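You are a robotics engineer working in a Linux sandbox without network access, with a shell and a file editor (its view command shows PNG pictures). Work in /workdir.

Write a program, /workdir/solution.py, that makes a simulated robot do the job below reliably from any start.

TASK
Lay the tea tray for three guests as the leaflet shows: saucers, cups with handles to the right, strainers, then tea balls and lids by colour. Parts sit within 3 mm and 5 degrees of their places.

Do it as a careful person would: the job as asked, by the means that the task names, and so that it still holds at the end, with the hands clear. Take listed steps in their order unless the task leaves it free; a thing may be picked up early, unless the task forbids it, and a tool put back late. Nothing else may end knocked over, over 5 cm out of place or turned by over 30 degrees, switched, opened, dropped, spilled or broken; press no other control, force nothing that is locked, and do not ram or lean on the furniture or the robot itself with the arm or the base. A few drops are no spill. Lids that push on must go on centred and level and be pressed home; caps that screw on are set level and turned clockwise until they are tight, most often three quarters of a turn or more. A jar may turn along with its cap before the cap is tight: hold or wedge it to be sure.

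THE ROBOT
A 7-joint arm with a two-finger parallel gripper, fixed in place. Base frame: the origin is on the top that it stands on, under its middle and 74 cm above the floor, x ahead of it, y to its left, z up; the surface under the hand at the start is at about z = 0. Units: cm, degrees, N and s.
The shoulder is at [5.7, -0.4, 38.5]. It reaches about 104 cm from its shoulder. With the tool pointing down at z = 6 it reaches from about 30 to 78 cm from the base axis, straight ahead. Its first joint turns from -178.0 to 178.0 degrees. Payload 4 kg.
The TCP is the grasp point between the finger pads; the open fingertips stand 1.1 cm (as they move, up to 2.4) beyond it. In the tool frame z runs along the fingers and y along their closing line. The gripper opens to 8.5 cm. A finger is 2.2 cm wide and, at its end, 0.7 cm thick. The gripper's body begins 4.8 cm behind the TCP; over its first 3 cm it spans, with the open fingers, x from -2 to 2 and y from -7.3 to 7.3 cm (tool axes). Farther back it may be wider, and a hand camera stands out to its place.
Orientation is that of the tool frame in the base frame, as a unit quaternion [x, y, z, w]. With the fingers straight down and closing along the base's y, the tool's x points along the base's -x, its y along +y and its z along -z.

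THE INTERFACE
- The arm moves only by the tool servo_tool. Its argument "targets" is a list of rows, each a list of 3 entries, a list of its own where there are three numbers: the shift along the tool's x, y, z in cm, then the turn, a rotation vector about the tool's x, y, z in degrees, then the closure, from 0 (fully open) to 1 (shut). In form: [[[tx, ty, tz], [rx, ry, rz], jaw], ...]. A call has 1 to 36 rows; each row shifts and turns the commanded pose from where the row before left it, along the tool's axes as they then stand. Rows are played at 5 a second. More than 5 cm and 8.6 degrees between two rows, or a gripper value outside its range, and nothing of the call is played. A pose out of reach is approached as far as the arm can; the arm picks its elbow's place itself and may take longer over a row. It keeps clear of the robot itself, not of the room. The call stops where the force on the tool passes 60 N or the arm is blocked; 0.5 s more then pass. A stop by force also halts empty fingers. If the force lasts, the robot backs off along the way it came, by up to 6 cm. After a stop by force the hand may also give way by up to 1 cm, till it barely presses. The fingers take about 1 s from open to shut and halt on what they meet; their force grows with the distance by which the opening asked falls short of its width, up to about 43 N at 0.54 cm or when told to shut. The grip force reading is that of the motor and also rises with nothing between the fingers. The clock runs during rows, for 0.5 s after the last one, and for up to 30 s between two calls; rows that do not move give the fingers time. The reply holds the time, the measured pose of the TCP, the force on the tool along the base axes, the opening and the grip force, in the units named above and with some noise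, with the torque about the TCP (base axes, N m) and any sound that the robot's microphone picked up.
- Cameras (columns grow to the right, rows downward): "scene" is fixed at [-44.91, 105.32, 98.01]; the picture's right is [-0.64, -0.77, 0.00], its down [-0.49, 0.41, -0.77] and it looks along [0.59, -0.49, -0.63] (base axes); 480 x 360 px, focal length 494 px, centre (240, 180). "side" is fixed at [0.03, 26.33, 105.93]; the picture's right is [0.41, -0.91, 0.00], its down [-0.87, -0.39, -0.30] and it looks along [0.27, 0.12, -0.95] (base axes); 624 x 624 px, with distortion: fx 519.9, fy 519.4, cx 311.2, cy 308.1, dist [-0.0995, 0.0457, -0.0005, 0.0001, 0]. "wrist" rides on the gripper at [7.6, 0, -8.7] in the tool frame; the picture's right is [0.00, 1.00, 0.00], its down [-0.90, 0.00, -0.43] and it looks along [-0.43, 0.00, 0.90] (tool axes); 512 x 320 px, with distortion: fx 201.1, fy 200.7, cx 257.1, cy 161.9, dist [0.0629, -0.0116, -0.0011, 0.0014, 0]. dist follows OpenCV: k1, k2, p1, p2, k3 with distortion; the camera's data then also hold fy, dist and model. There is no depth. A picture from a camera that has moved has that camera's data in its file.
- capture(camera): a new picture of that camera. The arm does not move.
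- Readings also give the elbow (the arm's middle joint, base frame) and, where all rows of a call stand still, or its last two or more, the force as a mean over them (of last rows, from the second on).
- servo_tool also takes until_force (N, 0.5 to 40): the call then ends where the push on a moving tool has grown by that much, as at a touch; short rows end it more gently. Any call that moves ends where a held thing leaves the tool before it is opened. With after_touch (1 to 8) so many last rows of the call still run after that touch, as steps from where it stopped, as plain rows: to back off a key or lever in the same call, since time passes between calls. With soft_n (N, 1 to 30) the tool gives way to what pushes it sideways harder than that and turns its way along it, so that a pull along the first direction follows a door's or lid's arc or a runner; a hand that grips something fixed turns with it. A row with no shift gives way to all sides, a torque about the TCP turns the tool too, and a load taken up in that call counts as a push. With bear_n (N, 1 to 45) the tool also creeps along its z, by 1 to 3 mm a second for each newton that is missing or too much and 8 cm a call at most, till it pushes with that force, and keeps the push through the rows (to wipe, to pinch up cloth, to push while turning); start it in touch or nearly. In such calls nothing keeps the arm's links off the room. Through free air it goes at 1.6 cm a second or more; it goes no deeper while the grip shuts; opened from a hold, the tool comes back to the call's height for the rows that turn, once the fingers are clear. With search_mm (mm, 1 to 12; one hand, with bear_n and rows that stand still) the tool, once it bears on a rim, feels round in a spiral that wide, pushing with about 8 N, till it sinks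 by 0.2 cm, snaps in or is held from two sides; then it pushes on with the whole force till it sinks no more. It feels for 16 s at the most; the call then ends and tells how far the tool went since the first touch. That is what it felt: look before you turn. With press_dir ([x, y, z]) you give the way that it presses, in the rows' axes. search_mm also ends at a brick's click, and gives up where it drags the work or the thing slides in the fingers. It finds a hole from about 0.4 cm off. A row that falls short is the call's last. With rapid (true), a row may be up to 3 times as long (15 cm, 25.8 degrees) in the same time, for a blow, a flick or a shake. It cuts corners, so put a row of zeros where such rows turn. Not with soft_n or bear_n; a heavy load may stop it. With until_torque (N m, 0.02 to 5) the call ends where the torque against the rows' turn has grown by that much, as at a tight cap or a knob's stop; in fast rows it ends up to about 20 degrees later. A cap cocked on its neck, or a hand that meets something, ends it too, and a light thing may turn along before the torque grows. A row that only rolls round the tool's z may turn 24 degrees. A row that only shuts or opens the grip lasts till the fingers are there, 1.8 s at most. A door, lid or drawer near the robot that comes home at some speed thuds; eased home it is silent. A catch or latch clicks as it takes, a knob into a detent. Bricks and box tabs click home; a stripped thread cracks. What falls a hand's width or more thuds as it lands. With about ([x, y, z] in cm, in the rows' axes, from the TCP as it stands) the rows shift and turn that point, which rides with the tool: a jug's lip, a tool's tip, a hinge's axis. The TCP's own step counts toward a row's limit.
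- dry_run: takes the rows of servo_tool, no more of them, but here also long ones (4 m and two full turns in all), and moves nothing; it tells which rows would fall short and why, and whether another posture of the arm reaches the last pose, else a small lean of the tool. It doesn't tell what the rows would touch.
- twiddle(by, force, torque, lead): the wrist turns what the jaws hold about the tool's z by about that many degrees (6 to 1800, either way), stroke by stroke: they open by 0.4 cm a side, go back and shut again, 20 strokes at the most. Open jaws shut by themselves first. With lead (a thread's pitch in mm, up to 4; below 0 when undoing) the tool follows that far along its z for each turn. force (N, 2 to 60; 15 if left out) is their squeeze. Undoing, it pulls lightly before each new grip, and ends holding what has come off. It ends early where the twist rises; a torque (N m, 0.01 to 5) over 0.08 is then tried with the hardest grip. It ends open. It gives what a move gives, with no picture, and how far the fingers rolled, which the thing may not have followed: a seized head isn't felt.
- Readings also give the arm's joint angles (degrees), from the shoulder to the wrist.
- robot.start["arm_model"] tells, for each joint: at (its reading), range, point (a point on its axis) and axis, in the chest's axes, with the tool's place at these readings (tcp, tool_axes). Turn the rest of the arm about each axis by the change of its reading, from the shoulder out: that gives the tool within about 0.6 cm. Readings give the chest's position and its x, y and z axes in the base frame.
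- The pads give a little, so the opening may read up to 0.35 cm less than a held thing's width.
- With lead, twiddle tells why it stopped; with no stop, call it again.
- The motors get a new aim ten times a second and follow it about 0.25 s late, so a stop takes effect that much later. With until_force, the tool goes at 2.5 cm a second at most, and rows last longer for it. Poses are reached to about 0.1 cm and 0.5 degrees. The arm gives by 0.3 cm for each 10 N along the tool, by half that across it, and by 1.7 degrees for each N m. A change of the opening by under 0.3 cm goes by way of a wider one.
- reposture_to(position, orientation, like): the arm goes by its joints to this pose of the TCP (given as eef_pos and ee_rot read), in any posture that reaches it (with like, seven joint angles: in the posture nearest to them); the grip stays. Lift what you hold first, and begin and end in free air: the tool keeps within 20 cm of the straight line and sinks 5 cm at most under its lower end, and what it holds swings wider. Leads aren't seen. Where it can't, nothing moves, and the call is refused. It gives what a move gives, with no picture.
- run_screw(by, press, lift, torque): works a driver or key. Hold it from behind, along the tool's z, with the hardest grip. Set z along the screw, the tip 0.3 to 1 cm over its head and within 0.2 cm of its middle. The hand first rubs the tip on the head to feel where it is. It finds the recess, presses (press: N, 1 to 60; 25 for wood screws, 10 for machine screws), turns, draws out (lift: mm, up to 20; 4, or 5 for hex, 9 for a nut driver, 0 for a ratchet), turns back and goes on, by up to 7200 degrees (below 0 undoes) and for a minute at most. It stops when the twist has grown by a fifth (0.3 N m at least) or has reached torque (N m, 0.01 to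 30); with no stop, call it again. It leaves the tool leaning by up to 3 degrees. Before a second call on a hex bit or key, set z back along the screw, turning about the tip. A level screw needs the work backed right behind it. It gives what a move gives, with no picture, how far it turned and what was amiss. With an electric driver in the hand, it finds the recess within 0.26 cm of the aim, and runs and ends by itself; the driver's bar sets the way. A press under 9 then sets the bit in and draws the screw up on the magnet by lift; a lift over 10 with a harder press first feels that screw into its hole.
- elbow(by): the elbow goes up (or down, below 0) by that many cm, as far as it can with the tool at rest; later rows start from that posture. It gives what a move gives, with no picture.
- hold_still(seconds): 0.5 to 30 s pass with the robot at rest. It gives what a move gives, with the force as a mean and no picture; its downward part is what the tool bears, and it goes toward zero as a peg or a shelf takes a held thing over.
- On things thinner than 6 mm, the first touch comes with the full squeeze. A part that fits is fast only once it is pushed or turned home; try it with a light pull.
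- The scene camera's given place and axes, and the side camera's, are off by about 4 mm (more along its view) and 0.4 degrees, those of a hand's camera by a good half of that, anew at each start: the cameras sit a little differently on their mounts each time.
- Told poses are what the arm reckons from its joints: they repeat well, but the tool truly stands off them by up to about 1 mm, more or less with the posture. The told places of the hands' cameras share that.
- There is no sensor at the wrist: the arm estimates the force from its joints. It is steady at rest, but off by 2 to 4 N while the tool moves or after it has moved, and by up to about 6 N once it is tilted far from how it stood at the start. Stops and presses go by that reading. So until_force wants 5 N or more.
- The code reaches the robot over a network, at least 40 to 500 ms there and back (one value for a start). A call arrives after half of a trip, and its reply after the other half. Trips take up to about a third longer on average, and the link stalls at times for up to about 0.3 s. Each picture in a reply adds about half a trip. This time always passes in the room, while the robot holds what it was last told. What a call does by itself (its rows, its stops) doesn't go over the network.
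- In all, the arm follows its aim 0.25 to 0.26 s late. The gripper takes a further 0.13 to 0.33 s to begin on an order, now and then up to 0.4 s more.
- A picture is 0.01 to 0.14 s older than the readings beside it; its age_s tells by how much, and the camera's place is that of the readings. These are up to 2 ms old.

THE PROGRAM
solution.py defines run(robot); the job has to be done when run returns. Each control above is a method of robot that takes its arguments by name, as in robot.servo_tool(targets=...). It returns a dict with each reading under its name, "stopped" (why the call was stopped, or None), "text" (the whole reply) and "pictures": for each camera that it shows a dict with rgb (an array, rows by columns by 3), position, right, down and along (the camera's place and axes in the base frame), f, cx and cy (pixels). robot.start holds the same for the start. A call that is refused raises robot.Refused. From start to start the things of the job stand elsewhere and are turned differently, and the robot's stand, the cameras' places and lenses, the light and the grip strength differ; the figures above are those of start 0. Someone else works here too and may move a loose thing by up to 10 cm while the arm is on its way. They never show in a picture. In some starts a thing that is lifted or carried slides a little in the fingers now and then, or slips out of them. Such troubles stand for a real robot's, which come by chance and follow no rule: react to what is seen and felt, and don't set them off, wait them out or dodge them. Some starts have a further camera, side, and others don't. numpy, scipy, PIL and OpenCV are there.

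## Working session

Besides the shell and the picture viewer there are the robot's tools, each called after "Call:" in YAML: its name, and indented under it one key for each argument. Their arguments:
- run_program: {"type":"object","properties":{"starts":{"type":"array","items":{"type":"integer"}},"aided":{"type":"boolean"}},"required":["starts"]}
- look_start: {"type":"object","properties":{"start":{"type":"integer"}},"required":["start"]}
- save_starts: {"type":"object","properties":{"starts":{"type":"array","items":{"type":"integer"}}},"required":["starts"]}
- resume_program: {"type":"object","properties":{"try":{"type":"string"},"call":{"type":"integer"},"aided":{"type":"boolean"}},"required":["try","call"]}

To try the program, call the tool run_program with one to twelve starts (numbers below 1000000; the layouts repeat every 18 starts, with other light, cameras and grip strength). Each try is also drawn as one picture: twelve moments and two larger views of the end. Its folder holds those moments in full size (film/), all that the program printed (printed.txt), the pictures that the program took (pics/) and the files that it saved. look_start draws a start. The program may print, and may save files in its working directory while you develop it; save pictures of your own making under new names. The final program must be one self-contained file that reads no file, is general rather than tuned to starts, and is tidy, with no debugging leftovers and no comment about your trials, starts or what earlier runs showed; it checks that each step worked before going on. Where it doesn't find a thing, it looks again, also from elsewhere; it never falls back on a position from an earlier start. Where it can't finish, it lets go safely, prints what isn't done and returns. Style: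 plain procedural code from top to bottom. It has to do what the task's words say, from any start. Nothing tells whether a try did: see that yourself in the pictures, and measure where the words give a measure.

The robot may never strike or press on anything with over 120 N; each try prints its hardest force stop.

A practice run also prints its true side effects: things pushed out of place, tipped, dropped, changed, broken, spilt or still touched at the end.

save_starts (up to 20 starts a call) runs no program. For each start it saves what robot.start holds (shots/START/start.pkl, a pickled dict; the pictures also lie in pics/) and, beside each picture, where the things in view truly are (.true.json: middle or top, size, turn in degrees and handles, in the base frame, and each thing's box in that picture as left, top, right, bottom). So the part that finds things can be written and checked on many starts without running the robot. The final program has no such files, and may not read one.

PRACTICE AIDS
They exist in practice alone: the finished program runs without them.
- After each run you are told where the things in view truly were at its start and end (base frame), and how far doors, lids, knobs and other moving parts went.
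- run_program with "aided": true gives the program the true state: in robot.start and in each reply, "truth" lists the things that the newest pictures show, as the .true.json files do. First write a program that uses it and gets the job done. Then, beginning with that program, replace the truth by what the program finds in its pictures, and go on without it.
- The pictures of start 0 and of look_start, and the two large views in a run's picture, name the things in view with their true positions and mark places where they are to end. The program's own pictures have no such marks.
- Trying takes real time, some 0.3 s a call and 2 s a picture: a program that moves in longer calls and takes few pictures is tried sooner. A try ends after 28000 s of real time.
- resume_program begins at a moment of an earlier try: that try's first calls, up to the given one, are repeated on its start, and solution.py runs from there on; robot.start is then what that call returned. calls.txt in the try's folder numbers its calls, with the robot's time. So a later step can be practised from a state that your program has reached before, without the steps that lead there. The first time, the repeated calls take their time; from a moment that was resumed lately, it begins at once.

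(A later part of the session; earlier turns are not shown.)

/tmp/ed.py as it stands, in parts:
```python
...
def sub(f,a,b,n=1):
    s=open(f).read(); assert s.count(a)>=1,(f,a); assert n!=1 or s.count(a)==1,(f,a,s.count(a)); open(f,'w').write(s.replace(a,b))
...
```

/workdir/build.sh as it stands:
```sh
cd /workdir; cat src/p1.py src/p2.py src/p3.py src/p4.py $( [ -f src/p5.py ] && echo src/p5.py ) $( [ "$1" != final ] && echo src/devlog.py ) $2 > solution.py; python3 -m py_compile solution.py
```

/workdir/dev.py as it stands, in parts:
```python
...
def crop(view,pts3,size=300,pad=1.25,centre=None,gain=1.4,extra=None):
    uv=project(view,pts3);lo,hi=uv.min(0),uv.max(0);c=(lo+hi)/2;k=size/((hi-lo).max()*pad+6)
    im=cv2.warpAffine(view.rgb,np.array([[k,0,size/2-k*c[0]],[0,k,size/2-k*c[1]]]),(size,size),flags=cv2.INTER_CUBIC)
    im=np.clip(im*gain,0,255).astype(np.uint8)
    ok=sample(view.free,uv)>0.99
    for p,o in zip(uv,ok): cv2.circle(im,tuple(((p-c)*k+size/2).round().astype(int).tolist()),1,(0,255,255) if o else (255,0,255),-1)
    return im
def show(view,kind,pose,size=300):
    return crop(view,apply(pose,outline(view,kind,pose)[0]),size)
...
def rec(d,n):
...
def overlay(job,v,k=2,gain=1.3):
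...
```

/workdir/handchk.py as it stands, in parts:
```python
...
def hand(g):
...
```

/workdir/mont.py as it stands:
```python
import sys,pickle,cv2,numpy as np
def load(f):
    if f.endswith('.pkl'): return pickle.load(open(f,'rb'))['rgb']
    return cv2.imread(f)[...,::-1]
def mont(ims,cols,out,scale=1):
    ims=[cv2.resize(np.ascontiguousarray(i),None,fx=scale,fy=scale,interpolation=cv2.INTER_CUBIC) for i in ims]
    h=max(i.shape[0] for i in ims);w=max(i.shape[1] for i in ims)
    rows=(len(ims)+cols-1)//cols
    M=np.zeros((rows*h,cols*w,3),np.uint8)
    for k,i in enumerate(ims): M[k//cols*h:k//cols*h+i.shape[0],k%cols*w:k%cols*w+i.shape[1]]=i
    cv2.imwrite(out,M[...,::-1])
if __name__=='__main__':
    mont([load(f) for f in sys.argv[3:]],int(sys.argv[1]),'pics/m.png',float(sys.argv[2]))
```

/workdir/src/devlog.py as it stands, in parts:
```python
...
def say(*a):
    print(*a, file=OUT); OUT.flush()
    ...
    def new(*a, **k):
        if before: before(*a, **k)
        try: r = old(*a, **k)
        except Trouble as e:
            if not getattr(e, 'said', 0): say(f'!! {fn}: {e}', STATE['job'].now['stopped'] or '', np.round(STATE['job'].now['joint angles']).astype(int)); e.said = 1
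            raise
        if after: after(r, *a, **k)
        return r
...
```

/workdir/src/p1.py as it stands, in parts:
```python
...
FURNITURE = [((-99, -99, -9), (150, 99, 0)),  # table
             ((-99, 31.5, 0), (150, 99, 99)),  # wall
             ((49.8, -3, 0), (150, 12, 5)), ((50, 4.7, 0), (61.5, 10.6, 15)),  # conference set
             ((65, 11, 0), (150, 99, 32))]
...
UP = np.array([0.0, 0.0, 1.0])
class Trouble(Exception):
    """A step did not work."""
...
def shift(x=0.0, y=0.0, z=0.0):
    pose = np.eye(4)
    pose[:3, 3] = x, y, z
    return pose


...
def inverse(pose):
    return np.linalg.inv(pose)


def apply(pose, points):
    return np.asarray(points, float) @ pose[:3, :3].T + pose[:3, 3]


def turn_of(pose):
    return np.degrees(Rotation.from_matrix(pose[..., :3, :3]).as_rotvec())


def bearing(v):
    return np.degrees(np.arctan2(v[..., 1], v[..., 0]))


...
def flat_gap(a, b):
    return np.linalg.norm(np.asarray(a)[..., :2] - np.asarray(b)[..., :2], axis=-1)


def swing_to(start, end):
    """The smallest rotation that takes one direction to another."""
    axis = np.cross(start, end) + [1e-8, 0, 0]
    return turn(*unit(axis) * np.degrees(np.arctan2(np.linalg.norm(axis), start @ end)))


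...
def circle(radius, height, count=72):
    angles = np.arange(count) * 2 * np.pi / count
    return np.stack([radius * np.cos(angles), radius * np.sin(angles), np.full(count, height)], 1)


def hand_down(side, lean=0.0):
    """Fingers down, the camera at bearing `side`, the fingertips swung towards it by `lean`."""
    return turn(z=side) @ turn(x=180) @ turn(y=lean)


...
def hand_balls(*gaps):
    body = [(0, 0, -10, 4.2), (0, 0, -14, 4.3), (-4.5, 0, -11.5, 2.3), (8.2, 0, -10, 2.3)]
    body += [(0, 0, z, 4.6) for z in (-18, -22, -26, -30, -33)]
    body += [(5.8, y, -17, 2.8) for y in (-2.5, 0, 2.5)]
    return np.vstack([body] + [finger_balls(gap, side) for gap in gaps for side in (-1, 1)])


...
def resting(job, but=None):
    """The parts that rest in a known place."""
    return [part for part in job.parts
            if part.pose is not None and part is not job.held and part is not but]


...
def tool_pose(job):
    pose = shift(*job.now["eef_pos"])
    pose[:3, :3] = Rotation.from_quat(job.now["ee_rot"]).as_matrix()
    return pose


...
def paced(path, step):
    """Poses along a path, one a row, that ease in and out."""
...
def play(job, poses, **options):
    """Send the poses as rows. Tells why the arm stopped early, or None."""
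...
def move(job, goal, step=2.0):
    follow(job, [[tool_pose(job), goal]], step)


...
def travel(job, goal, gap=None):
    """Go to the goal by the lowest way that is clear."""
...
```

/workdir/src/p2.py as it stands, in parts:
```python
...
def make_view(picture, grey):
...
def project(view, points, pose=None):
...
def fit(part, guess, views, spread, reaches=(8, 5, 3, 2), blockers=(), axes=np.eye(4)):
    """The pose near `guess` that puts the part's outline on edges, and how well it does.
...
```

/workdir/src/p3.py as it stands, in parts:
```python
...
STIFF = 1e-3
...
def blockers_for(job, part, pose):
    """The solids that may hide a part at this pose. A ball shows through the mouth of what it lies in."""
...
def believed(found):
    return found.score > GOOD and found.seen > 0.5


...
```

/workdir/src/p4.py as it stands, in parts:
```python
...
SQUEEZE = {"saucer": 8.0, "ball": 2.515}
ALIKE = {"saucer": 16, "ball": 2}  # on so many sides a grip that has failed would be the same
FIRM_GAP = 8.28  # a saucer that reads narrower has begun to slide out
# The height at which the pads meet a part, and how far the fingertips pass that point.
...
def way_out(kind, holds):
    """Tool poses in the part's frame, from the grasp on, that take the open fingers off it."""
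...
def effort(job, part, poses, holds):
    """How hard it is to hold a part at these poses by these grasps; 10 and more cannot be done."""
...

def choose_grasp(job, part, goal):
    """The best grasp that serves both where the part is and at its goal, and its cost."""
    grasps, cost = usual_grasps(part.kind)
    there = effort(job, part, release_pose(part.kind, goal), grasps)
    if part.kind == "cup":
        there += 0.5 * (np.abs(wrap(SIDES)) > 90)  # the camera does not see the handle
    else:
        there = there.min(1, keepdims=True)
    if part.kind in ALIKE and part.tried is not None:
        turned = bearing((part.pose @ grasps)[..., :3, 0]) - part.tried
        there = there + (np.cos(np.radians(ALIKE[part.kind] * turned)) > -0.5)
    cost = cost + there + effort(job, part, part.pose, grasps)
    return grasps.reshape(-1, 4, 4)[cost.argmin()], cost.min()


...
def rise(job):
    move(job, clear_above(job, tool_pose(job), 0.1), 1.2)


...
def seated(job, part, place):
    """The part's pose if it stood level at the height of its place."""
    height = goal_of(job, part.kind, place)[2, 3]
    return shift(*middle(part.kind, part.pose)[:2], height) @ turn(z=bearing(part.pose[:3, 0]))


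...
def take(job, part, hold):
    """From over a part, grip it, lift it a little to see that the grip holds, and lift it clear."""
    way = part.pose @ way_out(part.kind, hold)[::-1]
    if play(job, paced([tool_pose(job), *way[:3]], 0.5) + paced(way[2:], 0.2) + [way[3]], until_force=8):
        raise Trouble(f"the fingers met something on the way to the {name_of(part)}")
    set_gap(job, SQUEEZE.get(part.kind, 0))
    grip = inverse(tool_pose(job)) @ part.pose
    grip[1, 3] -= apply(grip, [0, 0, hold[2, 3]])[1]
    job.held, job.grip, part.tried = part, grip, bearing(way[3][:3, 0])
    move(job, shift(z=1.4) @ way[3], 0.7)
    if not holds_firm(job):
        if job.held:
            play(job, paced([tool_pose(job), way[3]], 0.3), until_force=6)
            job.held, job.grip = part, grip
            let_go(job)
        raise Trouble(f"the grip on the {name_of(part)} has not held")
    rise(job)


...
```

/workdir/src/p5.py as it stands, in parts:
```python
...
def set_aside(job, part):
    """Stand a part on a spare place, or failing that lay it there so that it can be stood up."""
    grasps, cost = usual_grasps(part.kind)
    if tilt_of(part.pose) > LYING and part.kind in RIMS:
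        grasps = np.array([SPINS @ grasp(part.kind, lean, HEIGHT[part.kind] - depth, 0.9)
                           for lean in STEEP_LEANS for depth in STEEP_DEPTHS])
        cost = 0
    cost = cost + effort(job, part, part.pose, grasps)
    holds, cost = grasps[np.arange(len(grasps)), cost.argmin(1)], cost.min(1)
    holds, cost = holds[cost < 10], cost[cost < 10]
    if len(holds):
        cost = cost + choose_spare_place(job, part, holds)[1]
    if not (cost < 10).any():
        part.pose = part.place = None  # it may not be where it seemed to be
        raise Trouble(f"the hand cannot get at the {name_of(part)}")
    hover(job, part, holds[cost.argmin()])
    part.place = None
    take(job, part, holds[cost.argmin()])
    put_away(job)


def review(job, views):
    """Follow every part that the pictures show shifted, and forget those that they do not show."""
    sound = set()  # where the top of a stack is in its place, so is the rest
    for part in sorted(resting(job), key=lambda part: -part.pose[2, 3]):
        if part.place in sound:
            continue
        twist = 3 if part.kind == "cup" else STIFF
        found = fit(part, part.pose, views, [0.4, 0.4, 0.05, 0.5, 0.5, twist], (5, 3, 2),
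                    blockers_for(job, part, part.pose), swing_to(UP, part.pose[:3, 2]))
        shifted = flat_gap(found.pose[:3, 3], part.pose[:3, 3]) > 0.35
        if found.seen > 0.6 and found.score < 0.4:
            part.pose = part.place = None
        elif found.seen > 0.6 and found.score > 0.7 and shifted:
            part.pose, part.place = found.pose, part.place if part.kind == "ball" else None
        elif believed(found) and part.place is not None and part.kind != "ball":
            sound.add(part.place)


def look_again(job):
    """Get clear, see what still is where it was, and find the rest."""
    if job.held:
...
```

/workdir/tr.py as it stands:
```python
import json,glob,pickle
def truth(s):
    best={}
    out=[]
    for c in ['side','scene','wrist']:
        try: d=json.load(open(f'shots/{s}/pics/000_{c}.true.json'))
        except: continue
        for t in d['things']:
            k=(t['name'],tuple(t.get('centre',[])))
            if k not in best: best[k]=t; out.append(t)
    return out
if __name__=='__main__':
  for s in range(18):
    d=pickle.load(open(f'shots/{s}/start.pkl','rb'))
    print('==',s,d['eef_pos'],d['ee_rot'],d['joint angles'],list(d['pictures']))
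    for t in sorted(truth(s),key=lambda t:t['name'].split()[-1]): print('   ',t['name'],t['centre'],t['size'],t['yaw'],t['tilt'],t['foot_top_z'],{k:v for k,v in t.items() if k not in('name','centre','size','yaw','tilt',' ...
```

```bash
cd /workdir && cat > t53.py <<'EOF'
exec(open('dev.py').read())
import itertools
def boxlines(im,v,room,c,k,col):
    lo,hi=np.array(c,float);hi=np.minimum(hi,[90,40,40])
    P=[np.array(p) for p in itertools.product(*zip(lo,hi))]
    for a,b in itertools.combinations(P,2):
        if (a!=b).sum()==1:
            w=apply(room,np.linspace(a,b,40));ok=apply(inverse(v.pose),w)[:,2]>3
            for q in project(v,w[ok]): cv2.circle(im,tuple(((q+.5)*k-.5).round().astype(int).tolist()),1,col,-1)
if __name__=='__main__':
  ims=[]
  for n in (35,36,37,3):
    job,v=rec('runs/045_start115',n);im=overlay(job,v,1.9,2.0)
    for c,col in zip(FURNITURE[2:],((255,0,0),(0,255,0),(255,255,0))): boxlines(im,v,job.room,c,1.9,col)
    ims.append(im)
  mont(ims,2,'pics/m.png')
EOF
python3 t53.py; python3 - <<'EOF'
from PIL import Image
a=Image.open('/workdir/runs/046_start115/pics/158_side.png').convert('RGB');b=Image.open('/workdir/runs/046_start115/pics/157_scene.png').convert('RGB')
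print(a.size,b.size)
im=Image.new('RGB',(1500,800));im.paste(a.resize((800,800)),(0,0));im.paste(b.crop((280,0,480,180)).resize((700,630),Image.BICUBIC),(800,0))
im=im.point(lambda x:min(255,x*1.8));im.save('/workdir/pics/n.png')
EOF
```

```text
(624, 624) (480, 360)
```

View /workdir/pics/m.png

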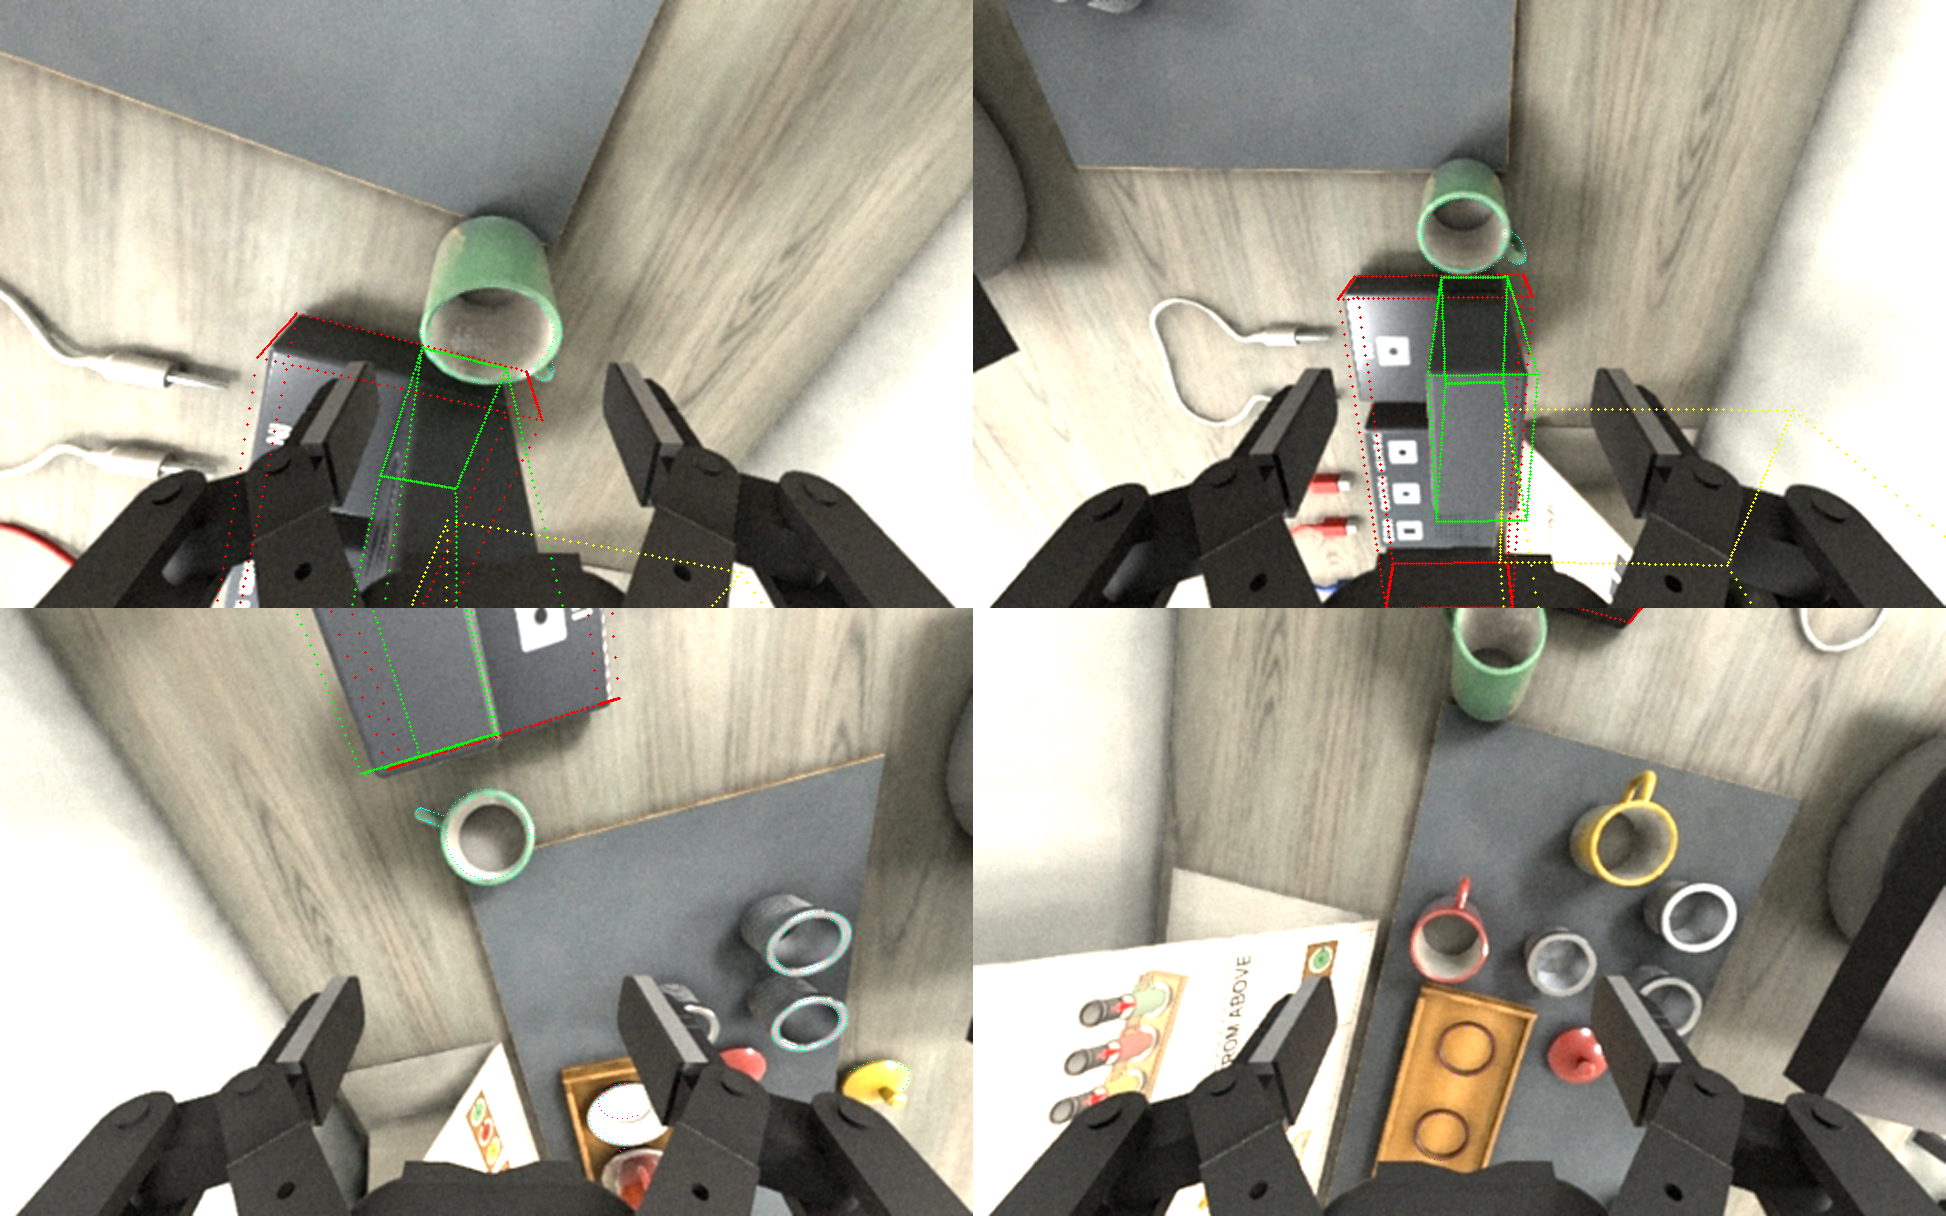

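View /workdir/pics/n.png

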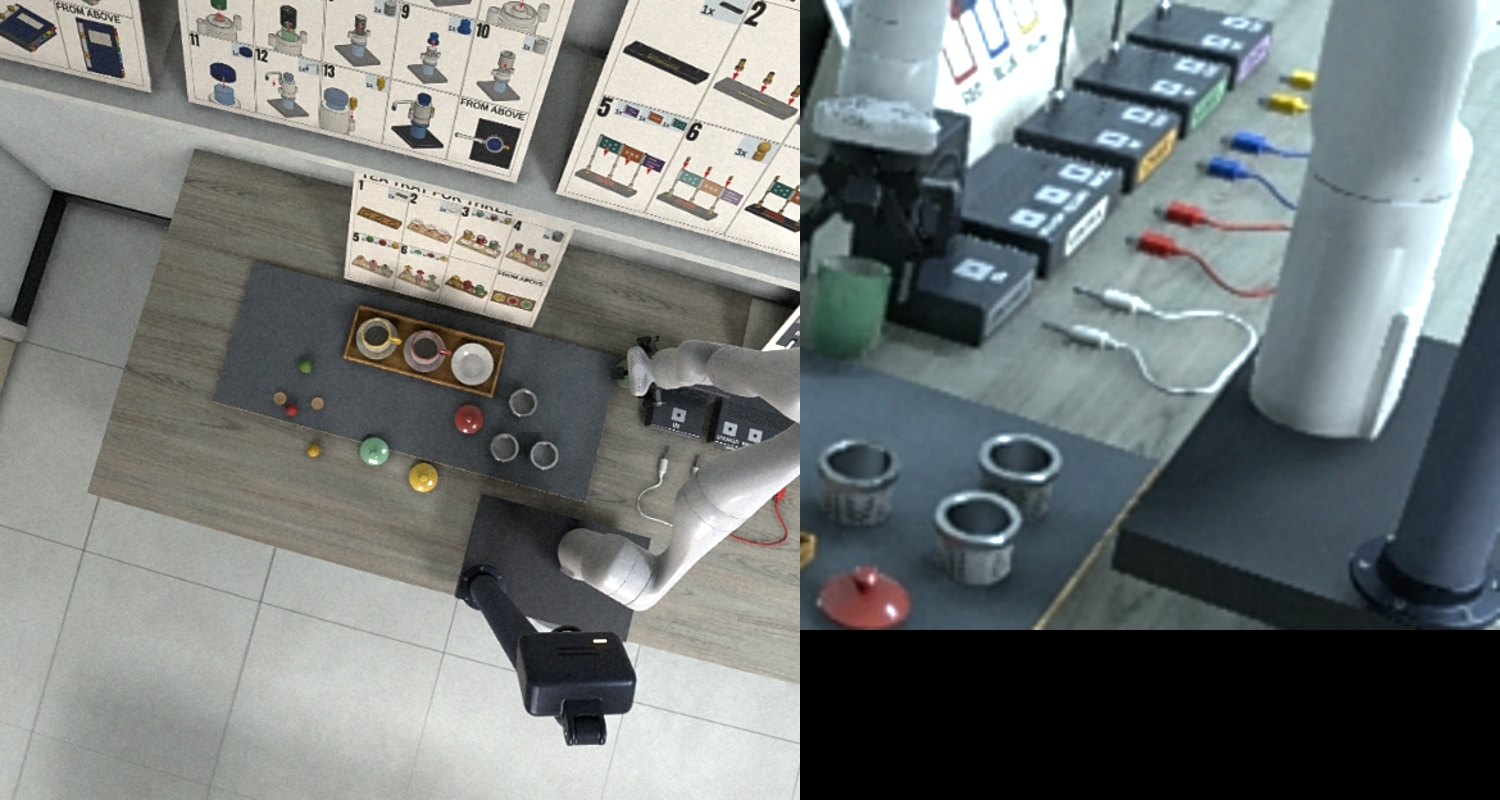

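```bash
cd /workdir && cat handchk.py; cat > /tmp/x_e.py <<'EOF'
def experiment(job):
    move(job, shift(z=15) @ tool_pose(job))
    out = []
    for side in (-130, -40, 50, 140):
        try:
            travel(job, shift(12, 52, 36) @ hand_down(side))
        except Trouble as e: say(e)
        r = job.robot.capture(camera='scene'); out.append((tool_pose(job), r['pictures']['scene'], job.now['finger_gap']))
    pickle.dump(out, open('hand.pkl', 'wb'))
    raise Trouble('end')
def finish(job): pass
EOF
python3 resume.py 045_start115 35 /tmp/x_e.py
```

```text
from cam import *
from mont import mont
from scipy.spatial.transform import Rotation as Rot
def tip(g): return 1.1+np.sqrt(5.75**2-(g/2-0.55)**2)-4.4
def hand(g):
    t=tip(g);b=[]
    for s in (-1,1):
        for x in (-1.1,0,1.1):
            for back,thick in ((0,.75),(.9,.8),(1.8,1.2),(2.7,1.6),(3.7,2.2)):
                b+= [(x,s*g/2,t-back,0),(x,s*(g/2+thick),t-back,0)]
        for x in (-1,1):
            for k in np.linspace(0,1,4):
                b.append((x,s*((1-k)*(g/2+2.2)+k*(5.3+g/10)),(1-k)*(t-5.1)+k*(-7.3-g/6),1.0))
    b+=[(0,0,-10,4.2),(0,0,-14,4.4)]+[(0,0,z,4.6) for z in (-18,-22,-26,-30,-33)]
    b+=[(8.2,y,-10,2.2) for y in (-1,1)]+[(5.8,y,-17,2.8) for y in (-2.5,0,2.5)]
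    return np.array(b,float)
ims=[]
for s,c in ((8,'side'),(13,'side'),(6,'side'),(9,'side'),(11,'side'),(13,'scene'),(5,'scene'),(17,'scene')):
    d=pickle.load(open(f'shots/{s}/start.pkl','rb'));cam=d['pictures'][c]
    R=Rot.from_quat(d['ee_rot']).as_matrix();b=hand(8.5);P=b[:,:3]@R.T+d['eef_pos']
    uv=project(cam,P);c0=project(cam,np.array(d['eef_pos'])+[0,0,12]);k=3.5
    im=cv2.warpAffine(cam['rgb'],np.array([[k,0,250-k*c0[0]],[0,k,300-k*c0[1]]]),(500,600),flags=cv2.INTER_CUBIC)
    im=np.clip(im*1.7,0,255).astype(np.uint8)
    for (u,v),p,r in zip(uv,P,b[:,3]):
        cv2.circle(im,(int(250+k*(u-c0[0])),int(300+k*(v-c0[1]))),max(1,int(k*r*cam['f']/((p-cam['position'])@cam['along']))),(0,255,255),1)
    ims.append(im)
mont(ims,4,'pics/m.png')
call 119
```

Call:
resume_program:
  try: "045_start115"
  call: 119
  aided: true

```text
start 115: the program ran to its end; ended at 302 s after 12 calls; force stops 0; side effects: none; picture: runs/047_start115/film.png
truly, at the start (base frame, cm): bamboo tea tray middle [37.8, 40.0, 2.4], turned -90.0 degrees; saucer middle [41.8, 75.0, 1.9], turned -90.0 degrees; yellow tea cup middle [31.3, 5.2, 4.5], turned -90.0 degrees; tea strainer middle [32.3, 17.5, 3.2], turned -90.0 degrees; yellow tea ball middle [11.6, 57.1, 1.3], turned -137.0 degrees; yellow cup lid middle [12.1, 33.4, 1.7], turned 33.0 degrees; saucer middle [29.3, 75.0, 1.9], turned -90.0 degrees; red tea cup middle [42.3, 16.2, 4.5], turned -90.0 degrees; tea strainer middle [22.3, 19.0, 3.2], turned -90.0 degrees; red tea ball middle [18.6, 63.7, 2.2], turned -134.0 degrees; red cup lid middle [26.4, 27.3, 2.6], turned 14.0 degrees; saucer middle [40.3, 63.5, 1.9], turned -90.0 degrees; green tea cup middle [45.5, -4.0, 3.8], turned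 -32.0 degrees; tea strainer middle [22.9, 10.7, 3.2], turned -21.0 degrees; green tea ball middle [28.3, 63.5, 2.4], turned -90.0 degrees; green cup lid middle [14.5, 44.7, 2.3], turned -83.0 degrees
truly, at the end (base frame, cm): bamboo tea tray middle [37.9, 40.0, 2.4], turned -90.0 degrees; saucer middle [37.7, 29.6, 2.5], turned -158.0 degrees; yellow tea cup middle [37.7, 49.1, 5.9], turned -90.0 degrees; tea strainer middle [32.3, 17.5, 3.2], turned -90.0 degrees; yellow tea ball middle [11.6, 57.1, 1.3], turned -137.0 degrees; yellow cup lid middle [12.1, 33.4, 1.7], turned 33.0 degrees; saucer middle [37.7, 40.0, 2.5], turned -162.0 degrees; red tea cup middle [37.8, 38.7, 5.9], turned -89.0 degrees; tea strainer middle [22.3, 19.0, 3.2], turned -90.0 degrees; red tea ball middle [18.6, 63.7, 2.2], turned -134.0 degrees; red cup lid middle [26.4, 27.3, 2.6], turned 14.0 degrees; saucer middle [37.7, 50.4, 2.5], turned -154.0 degrees; green tea cup middle [45.5, -4.0, 3.8], turned -33.0 degrees; tea strainer middle [22.9, 10.7, 3.2], turned -21.0 degrees; green tea ball middle [28.3, 63.5, 2.4], turned -90.0 degrees; green cup lid middle [14.5, 44.7, 2.3], turned -83.0 degrees
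Stopped: end.
```

```bash
cd /workdir && cat > t54.py <<'EOF'
exec(open('dev.py').read())
ims=[];raw=[]
for tool,p,gap in pickle.load(open('runs/047_start115/hand.pkl','rb')):
    v=make_view(p,np.zeros(2));b=hand_balls(gap);P=apply(tool,b[:,:3]);uv=project(v,P);c0=project(v,apply(tool,[[0,0,-12]]))[0];k=2.8
    im=cv2.warpAffine(p['rgb'],np.array([[k,0,225-k*c0[0]],[0,k,300-k*c0[1]]]),(450,600),flags=cv2.INTER_CUBIC)
    im=np.clip(255*(im/255.)**0.55,0,255).astype(np.uint8);raw.append(im.copy())
    for (u,w),q,r in zip(uv,P,b[:,3]):
        cv2.circle(im,(int(225+k*(u-c0[0])),int(300+k*(w-c0[1]))),max(1,int(k*r*p['f']/((q-p['position'])@p['along']))),(0,255,255),1)
    ims.append(im)
mont(raw+ims,4,'pics/m.png')
EOF
python3 t54.py
```

```text
(no output)
```

View /workdir/pics/m.png

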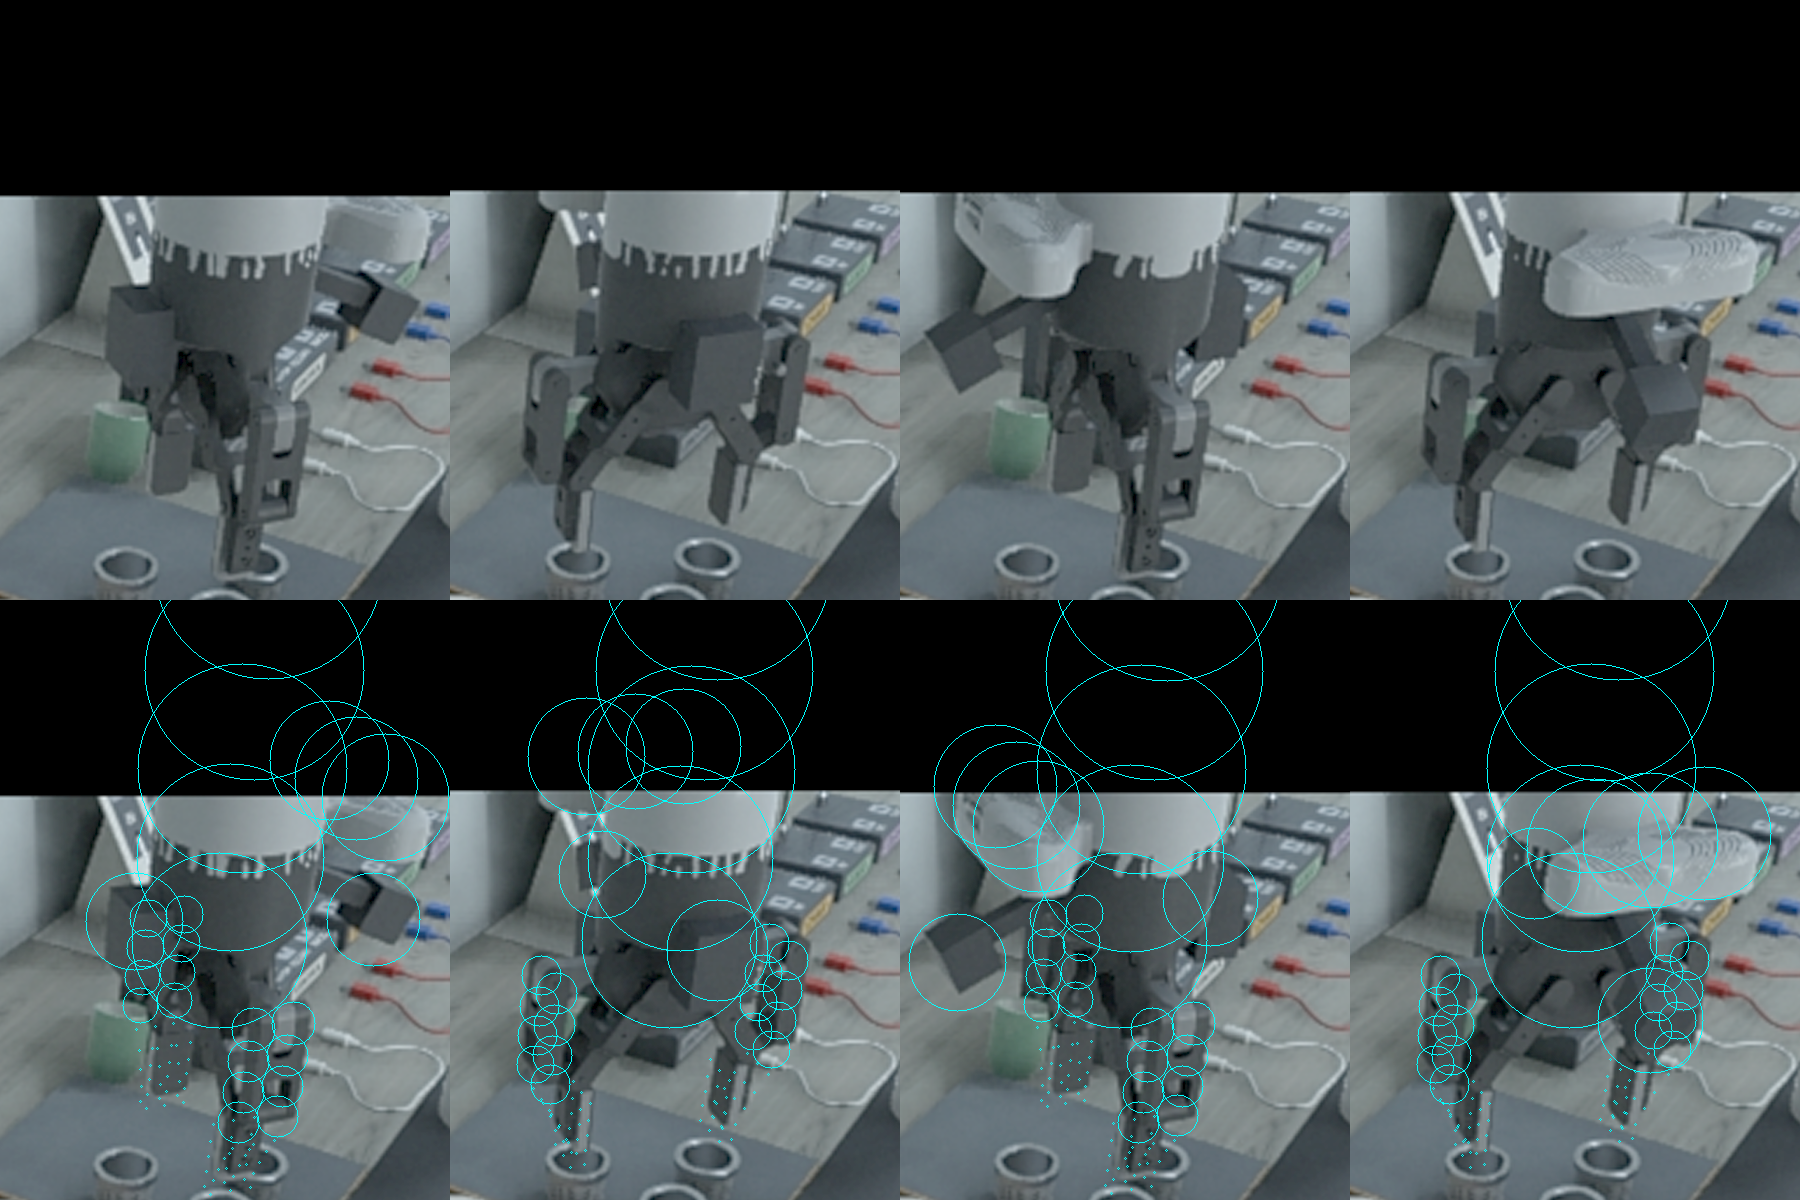

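```bash
cd /workdir && cat > t54.py <<'EOF'
exec(open('dev.py').read())
import itertools
ims=[]
B=[((-6.2,-1.9,-12.6),(-3.7,1.9,-8.0))]
for tool,p,gap in pickle.load(open('runs/047_start115/hand.pkl','rb'))[:3]:
    v=make_view(p,np.zeros(2));c0=project(v,apply(tool,[[0,0,-10]]))[0];k=4.5
    im=cv2.warpAffine(p['rgb'],np.array([[k,0,300-k*c0[0]],[0,k,250-k*c0[1]]]),(600,500),flags=cv2.INTER_CUBIC)
    im=np.clip(255*(im/255.)**0.55,0,255).astype(np.uint8)
    for lo,hi in B:
        P=[np.array(q) for q in itertools.product(*zip(lo,hi))]
        for a,b in itertools.combinations(P,2):
            if (a!=b).sum()==1:
                for q in project(v,apply(tool,np.linspace(a,b,12))): cv2.circle(im,(int(300+k*(q[0]-c0[0])),int(250+k*(q[1]-c0[1]))),1,(0,255,255),-1)
    for q in project(v,apply(tool,hand_balls(gap)[hand_balls(gap)[:,3]==0,:3])): cv2.circle(im,(int(300+k*(q[0]-c0[0])),int(250+k*(q[1]-c0[1]))),1,(255,0,255),-1)
    ims.append(im)
mont(ims,3,'pics/m.png')
EOF
python3 t54.py
```

```text
(no output)
```

View /workdir/pics/m.png

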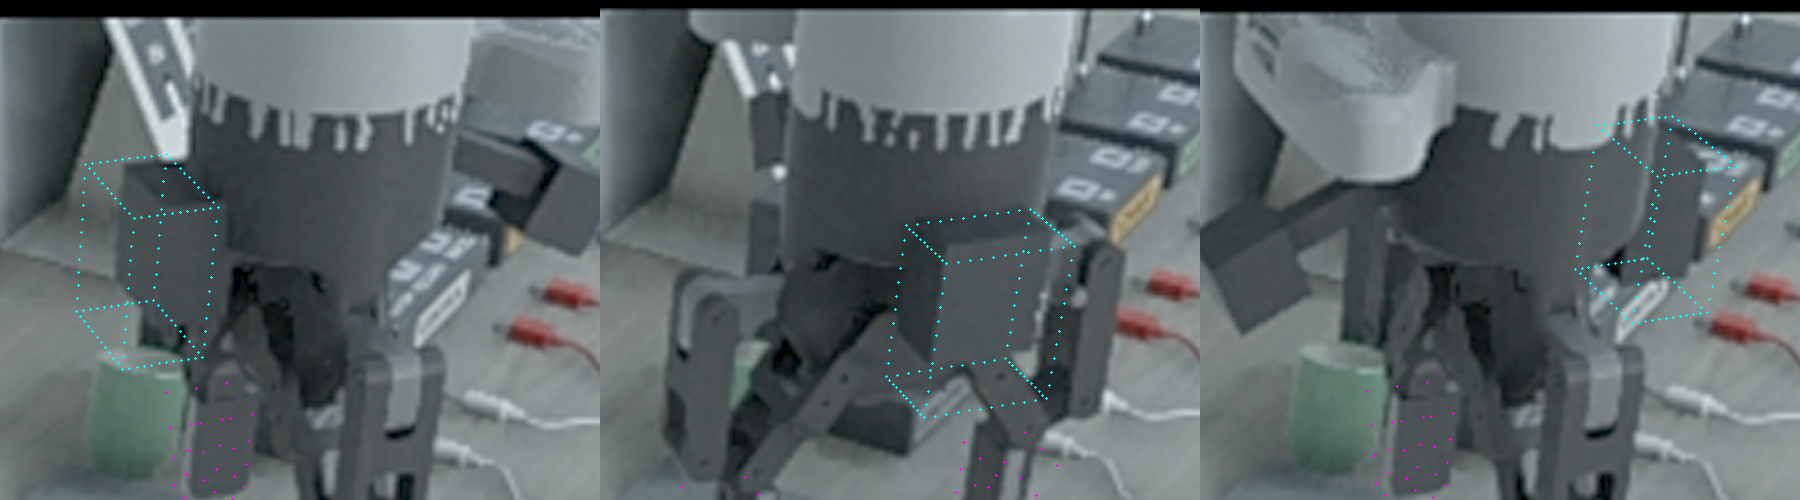

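```bash
cd /workdir && cp -r src src_v6 && cat > /tmp/e1.py <<'EOF'
exec(open('/tmp/ed.py').read())
sub('src/p1.py', '''    body = [(0, 0, -10, 4.2), (0, 0, -14, 4.3), (-4.5, 0, -11.5, 2.3), (8.2, 0, -10, 2.3)]
''', '''    body = [(0, 0, -10, 4.2), (0, 0, -14, 4.3), (8.2, 0, -10, 2.3)]
    body += [(-4.4, y, z, 1.7) for y in (-0.7, 0.7) for z in (-9.6, -11.5)]
''')
sub('src/p1.py', '((50, 4.7, 0), (61.5, 10.6, 15))', '((49.6, 4.5, 0), (61.5, 10.6, 15.4))')
sub('src/p4.py', '''ALIKE = {"saucer": 16, "ball": 2}  # on so many sides a grip that has failed would be the same
''', '''SAUCER_FACETS = 16
''')
sub('src/p4.py', '''def choose_grasp(job, part, goal):''', '''def repeats(part, grasps):
    """For each grasp, how many like it have failed on this part."""
    turned = bearing((part.pose @ grasps)[..., :3, 0])[..., None] - part.failed
    fold = SAUCER_FACETS if part.kind == "saucer" else 2
    return (np.cos(np.radians(fold * turned)) > -0.5).sum(-1)


def choose_grasp(job, part, goal):''')
sub('src/p4.py', '''    if part.kind in ALIKE and part.tried is not None:
        turned = bearing((part.pose @ grasps)[..., :3, 0]) - part.tried
        there = there + (np.cos(np.radians(ALIKE[part.kind] * turned)) > -0.5)
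    cost = cost + there + effort(job, part, part.pose, grasps)
''', '''    cost = cost + there + effort(job, part, part.pose, grasps) + 0.8 * repeats(part, grasps)
''')
EOF
cat /tmp/ed.py; grep -n "tried" src/p*.py dev.py; grep -h "has not held" runs/04[0-5]*/log.txt | sed 's/\[.*//' | sort | uniq -c
```

```text
import re
def sub(f,a,b,n=1):
    s=open(f).read(); assert s.count(a)>=1,(f,a); assert n!=1 or s.count(a)==1,(f,a,s.count(a)); open(f,'w').write(s.replace(a,b))
def fn(f,name,new):
    s=open(f).read(); m=re.search(r'^def '+name+r'\(.*?(?=^\S|\Z)'.replace('.*?',r'[^\n]*\n.*?'),s,re.S|re.M); assert m,(f,name)
    tail=s[m.end():]
    open(f,'w').write(s[:m.start()]+(new.strip('\n')+'\n'+('\n\n' if tail else '') if new else '')+tail)
src/p4.py:79:    if part.kind in ALIKE and part.tried is not None:
src/p4.py:80:        turned = bearing((part.pose @ grasps)[..., :3, 0]) - part.tried
src/p4.py:193:    job.held, job.grip, part.tried = part, grip, bearing(way[3][:3, 0])
src/p4.py:312:    part.pose, part.tried = seated(job, part, place), None
src/p5.py:216:                             pose=None, place=None, tried=None, refuted=[])
dev.py:39:    return [SimpleNamespace(kind=k,colour=c if k not in('saucer','strainer') else None,pose=None,place=None,refuted=[],tried=None) for k in ('cup','lid','saucer','strainer','ball') for c in COLOURS]
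dev.py:52:    job.parts=[SimpleNamespace(kind=k,colour=c,pose=q,tried=None,refuted=[]) for k,c,q,h in p['parts']]
      1 !! take: the grip on the green cup has not held  
      1 !! take: the grip on the red lid has not held  
      2 !! take: the grip on the saucer has not held  
      2 !! take: the grip on the strainer has not held  
```

```bash
cd /workdir && cat >> /tmp/e1.py <<'EOF'
sub('src/p4.py', '''    way = part.pose @ way_out(part.kind, hold)[::-1]
    if play(job, paced([tool_pose(job), *way[:3]], 0.5)''', '''    way = part.pose @ way_out(part.kind, hold)[::-1]
    part.failed.append(bearing(way[3][:3, 0]))  # until the grip proves to hold
    if play(job, paced([tool_pose(job), *way[:3]], 0.5)''')
sub('src/p4.py', "job.held, job.grip, part.tried = part, grip, bearing(way[3][:3, 0])", "job.held, job.grip = part, grip")
sub('src/p4.py', '''has not held")
    rise(job)''', '''has not held")
    part.failed.clear()
    rise(job)''')
sub('src/p4.py', "part.pose, part.tried = seated(job, part, place), None", "part.pose = seated(job, part, place)")
sub('src/p5.py', "tried=None, refuted=[]", "failed=[], refuted=[]")
sub('src/p5.py', "    cost = cost + effort(job, part, part.pose, grasps)\n", "    cost = cost + effort(job, part, part.pose, grasps) + repeats(part, grasps)\n")
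sub('src/p4.py', "+ 0.8 * repeats(part, grasps)", "+ repeats(part, grasps)")
sub('dev.py', "tried=None", "failed=[]", 2)
fn('src/p5.py', 'review', '''
def review(job, views):
    """Follow every part that the pictures show shifted, and forget those that they do not show."""
    sound = set()  # where the top of a stack is in its place, the rest is there too
    for part in sorted(resting(job), key=lambda part: -part.pose[2, 3]):
        covered = part.place in sound
        if covered and part.kind != "cup":
            continue
        twist = 5 if part.kind == "cup" else STIFF
        found = fit(part, part.pose, views, [0.4, 0.4, 0.05, 0.5, 0.5, twist], (5, 3, 2),
                    blockers_for(job, part, part.pose), swing_to(UP, part.pose[:3, 2]))
        shifted = flat_gap(found.pose[:3, 3], part.pose[:3, 3]) > 0.35 and not covered
        shifted |= abs(turn_of(inverse(part.pose) @ found.pose)[2]) > 3.5
        if found.seen > 0.6 and found.score < 0.4 and not covered:
            part.pose = part.place = None
        elif found.seen > 0.6 and found.score > 0.7 and shifted:
            part.pose, part.place = found.pose, part.place if part.kind == "ball" else None
        elif believed(found) and part.place is not None and part.kind != "ball":
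            sound.add(part.place)
''')
EOF
python3 /tmp/e1.py && sh build.sh dev && cat > t55.py <<'EOF'
exec(open('dev.py').read())
# cup yaw as measured in check views, against truth
for d in sorted(glob.glob('runs/045_start11[247]'))+sorted(glob.glob('runs/044*'))[:5]:
    n=len(glob.glob(d+'/v*.pkl'))
    recs=[rec(d,k) for k in (n-2,n-1)];job=recs[1][0];vs=[v for _,v in recs];out=[]
    T=vs[1].picture['truth']
    for part in resting(job):
        if part.kind!='cup':continue
        f=fit(part,part.pose,vs,[0.4,0.4,0.05,0.5,0.5,5],(5,3,2),blockers_for(job,part,part.pose),swing_to(UP,part.pose[:3,2]))
        t=[t['yaw'] for t in T if t['name']==part.colour+' tea cup']
        out.append(f"{part.colour[0]} s{f.score:.2f}/{f.seen:.1f} was {bearing(part.pose[:3,0]):.1f} now {bearing(f.pose[:3,0]):.1f} true {t}")
    print(d[-12:],' | '.join(out))
EOF
python3 t55.py
```

```text
045_start112 y s0.89/0.3 was -87.8 now -88.7 true [-88.0] | r s0.87/0.3 was -87.0 now -87.3 true [-85.0] | g s0.85/0.2 was -88.6 now -89.7 true [-89.0]
045_start114 y s0.59/0.3 was -86.9 now -82.8 true [-79.0] | r s0.72/1.8 was -49.4 now -49.4 true [-45.0] | g s0.84/0.2 was -90.1 now -90.9 true [-90.0]
045_start117 y s0.92/0.2 was -90.1 now -90.4 true [-90.0] | r s0.70/0.6 was -88.9 now -87.9 true [-89.0] | g s0.81/2.0 was -90.1 now -90.2 true [-90.0]
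044_start100 y s0.94/0.2 was -90.1 now -91.4 true [-90.0] | r s0.88/0.3 was -89.4 now -89.6 true [-89.0] | g s0.89/0.3 was -89.8 now -89.8 true [-89.0]
044_start101 y s0.93/0.2 was -89.3 now -90.0 true [-90.0] | r s0.84/0.3 was -89.3 now -89.3 true [-89.0] | g s0.91/0.2 was -90.1 now -91.1 true [-90.0]
044_start102 y s0.94/0.2 was -89.2 now -90.2 true [-90.0] | r s0.83/0.3 was -89.0 now -89.4 true [-89.0] | g s0.80/0.3 was -89.6 now -90.3 true [-90.0]
044_start103 y s0.91/0.3 was -89.8 now -91.4 true [-91.0] | r s0.85/0.3 was -89.7 now -91.1 true [-90.0] | g s0.94/0.3 was -89.7 now -90.7 true [-90.0]
044_start104 y s0.93/0.3 was -89.2 now -89.7 true [-89.0] | r s0.92/0.3 was -89.5 now -90.2 true [-89.0] | g s0.89/0.2 was -89.8 now -90.3 true [-90.0]
```

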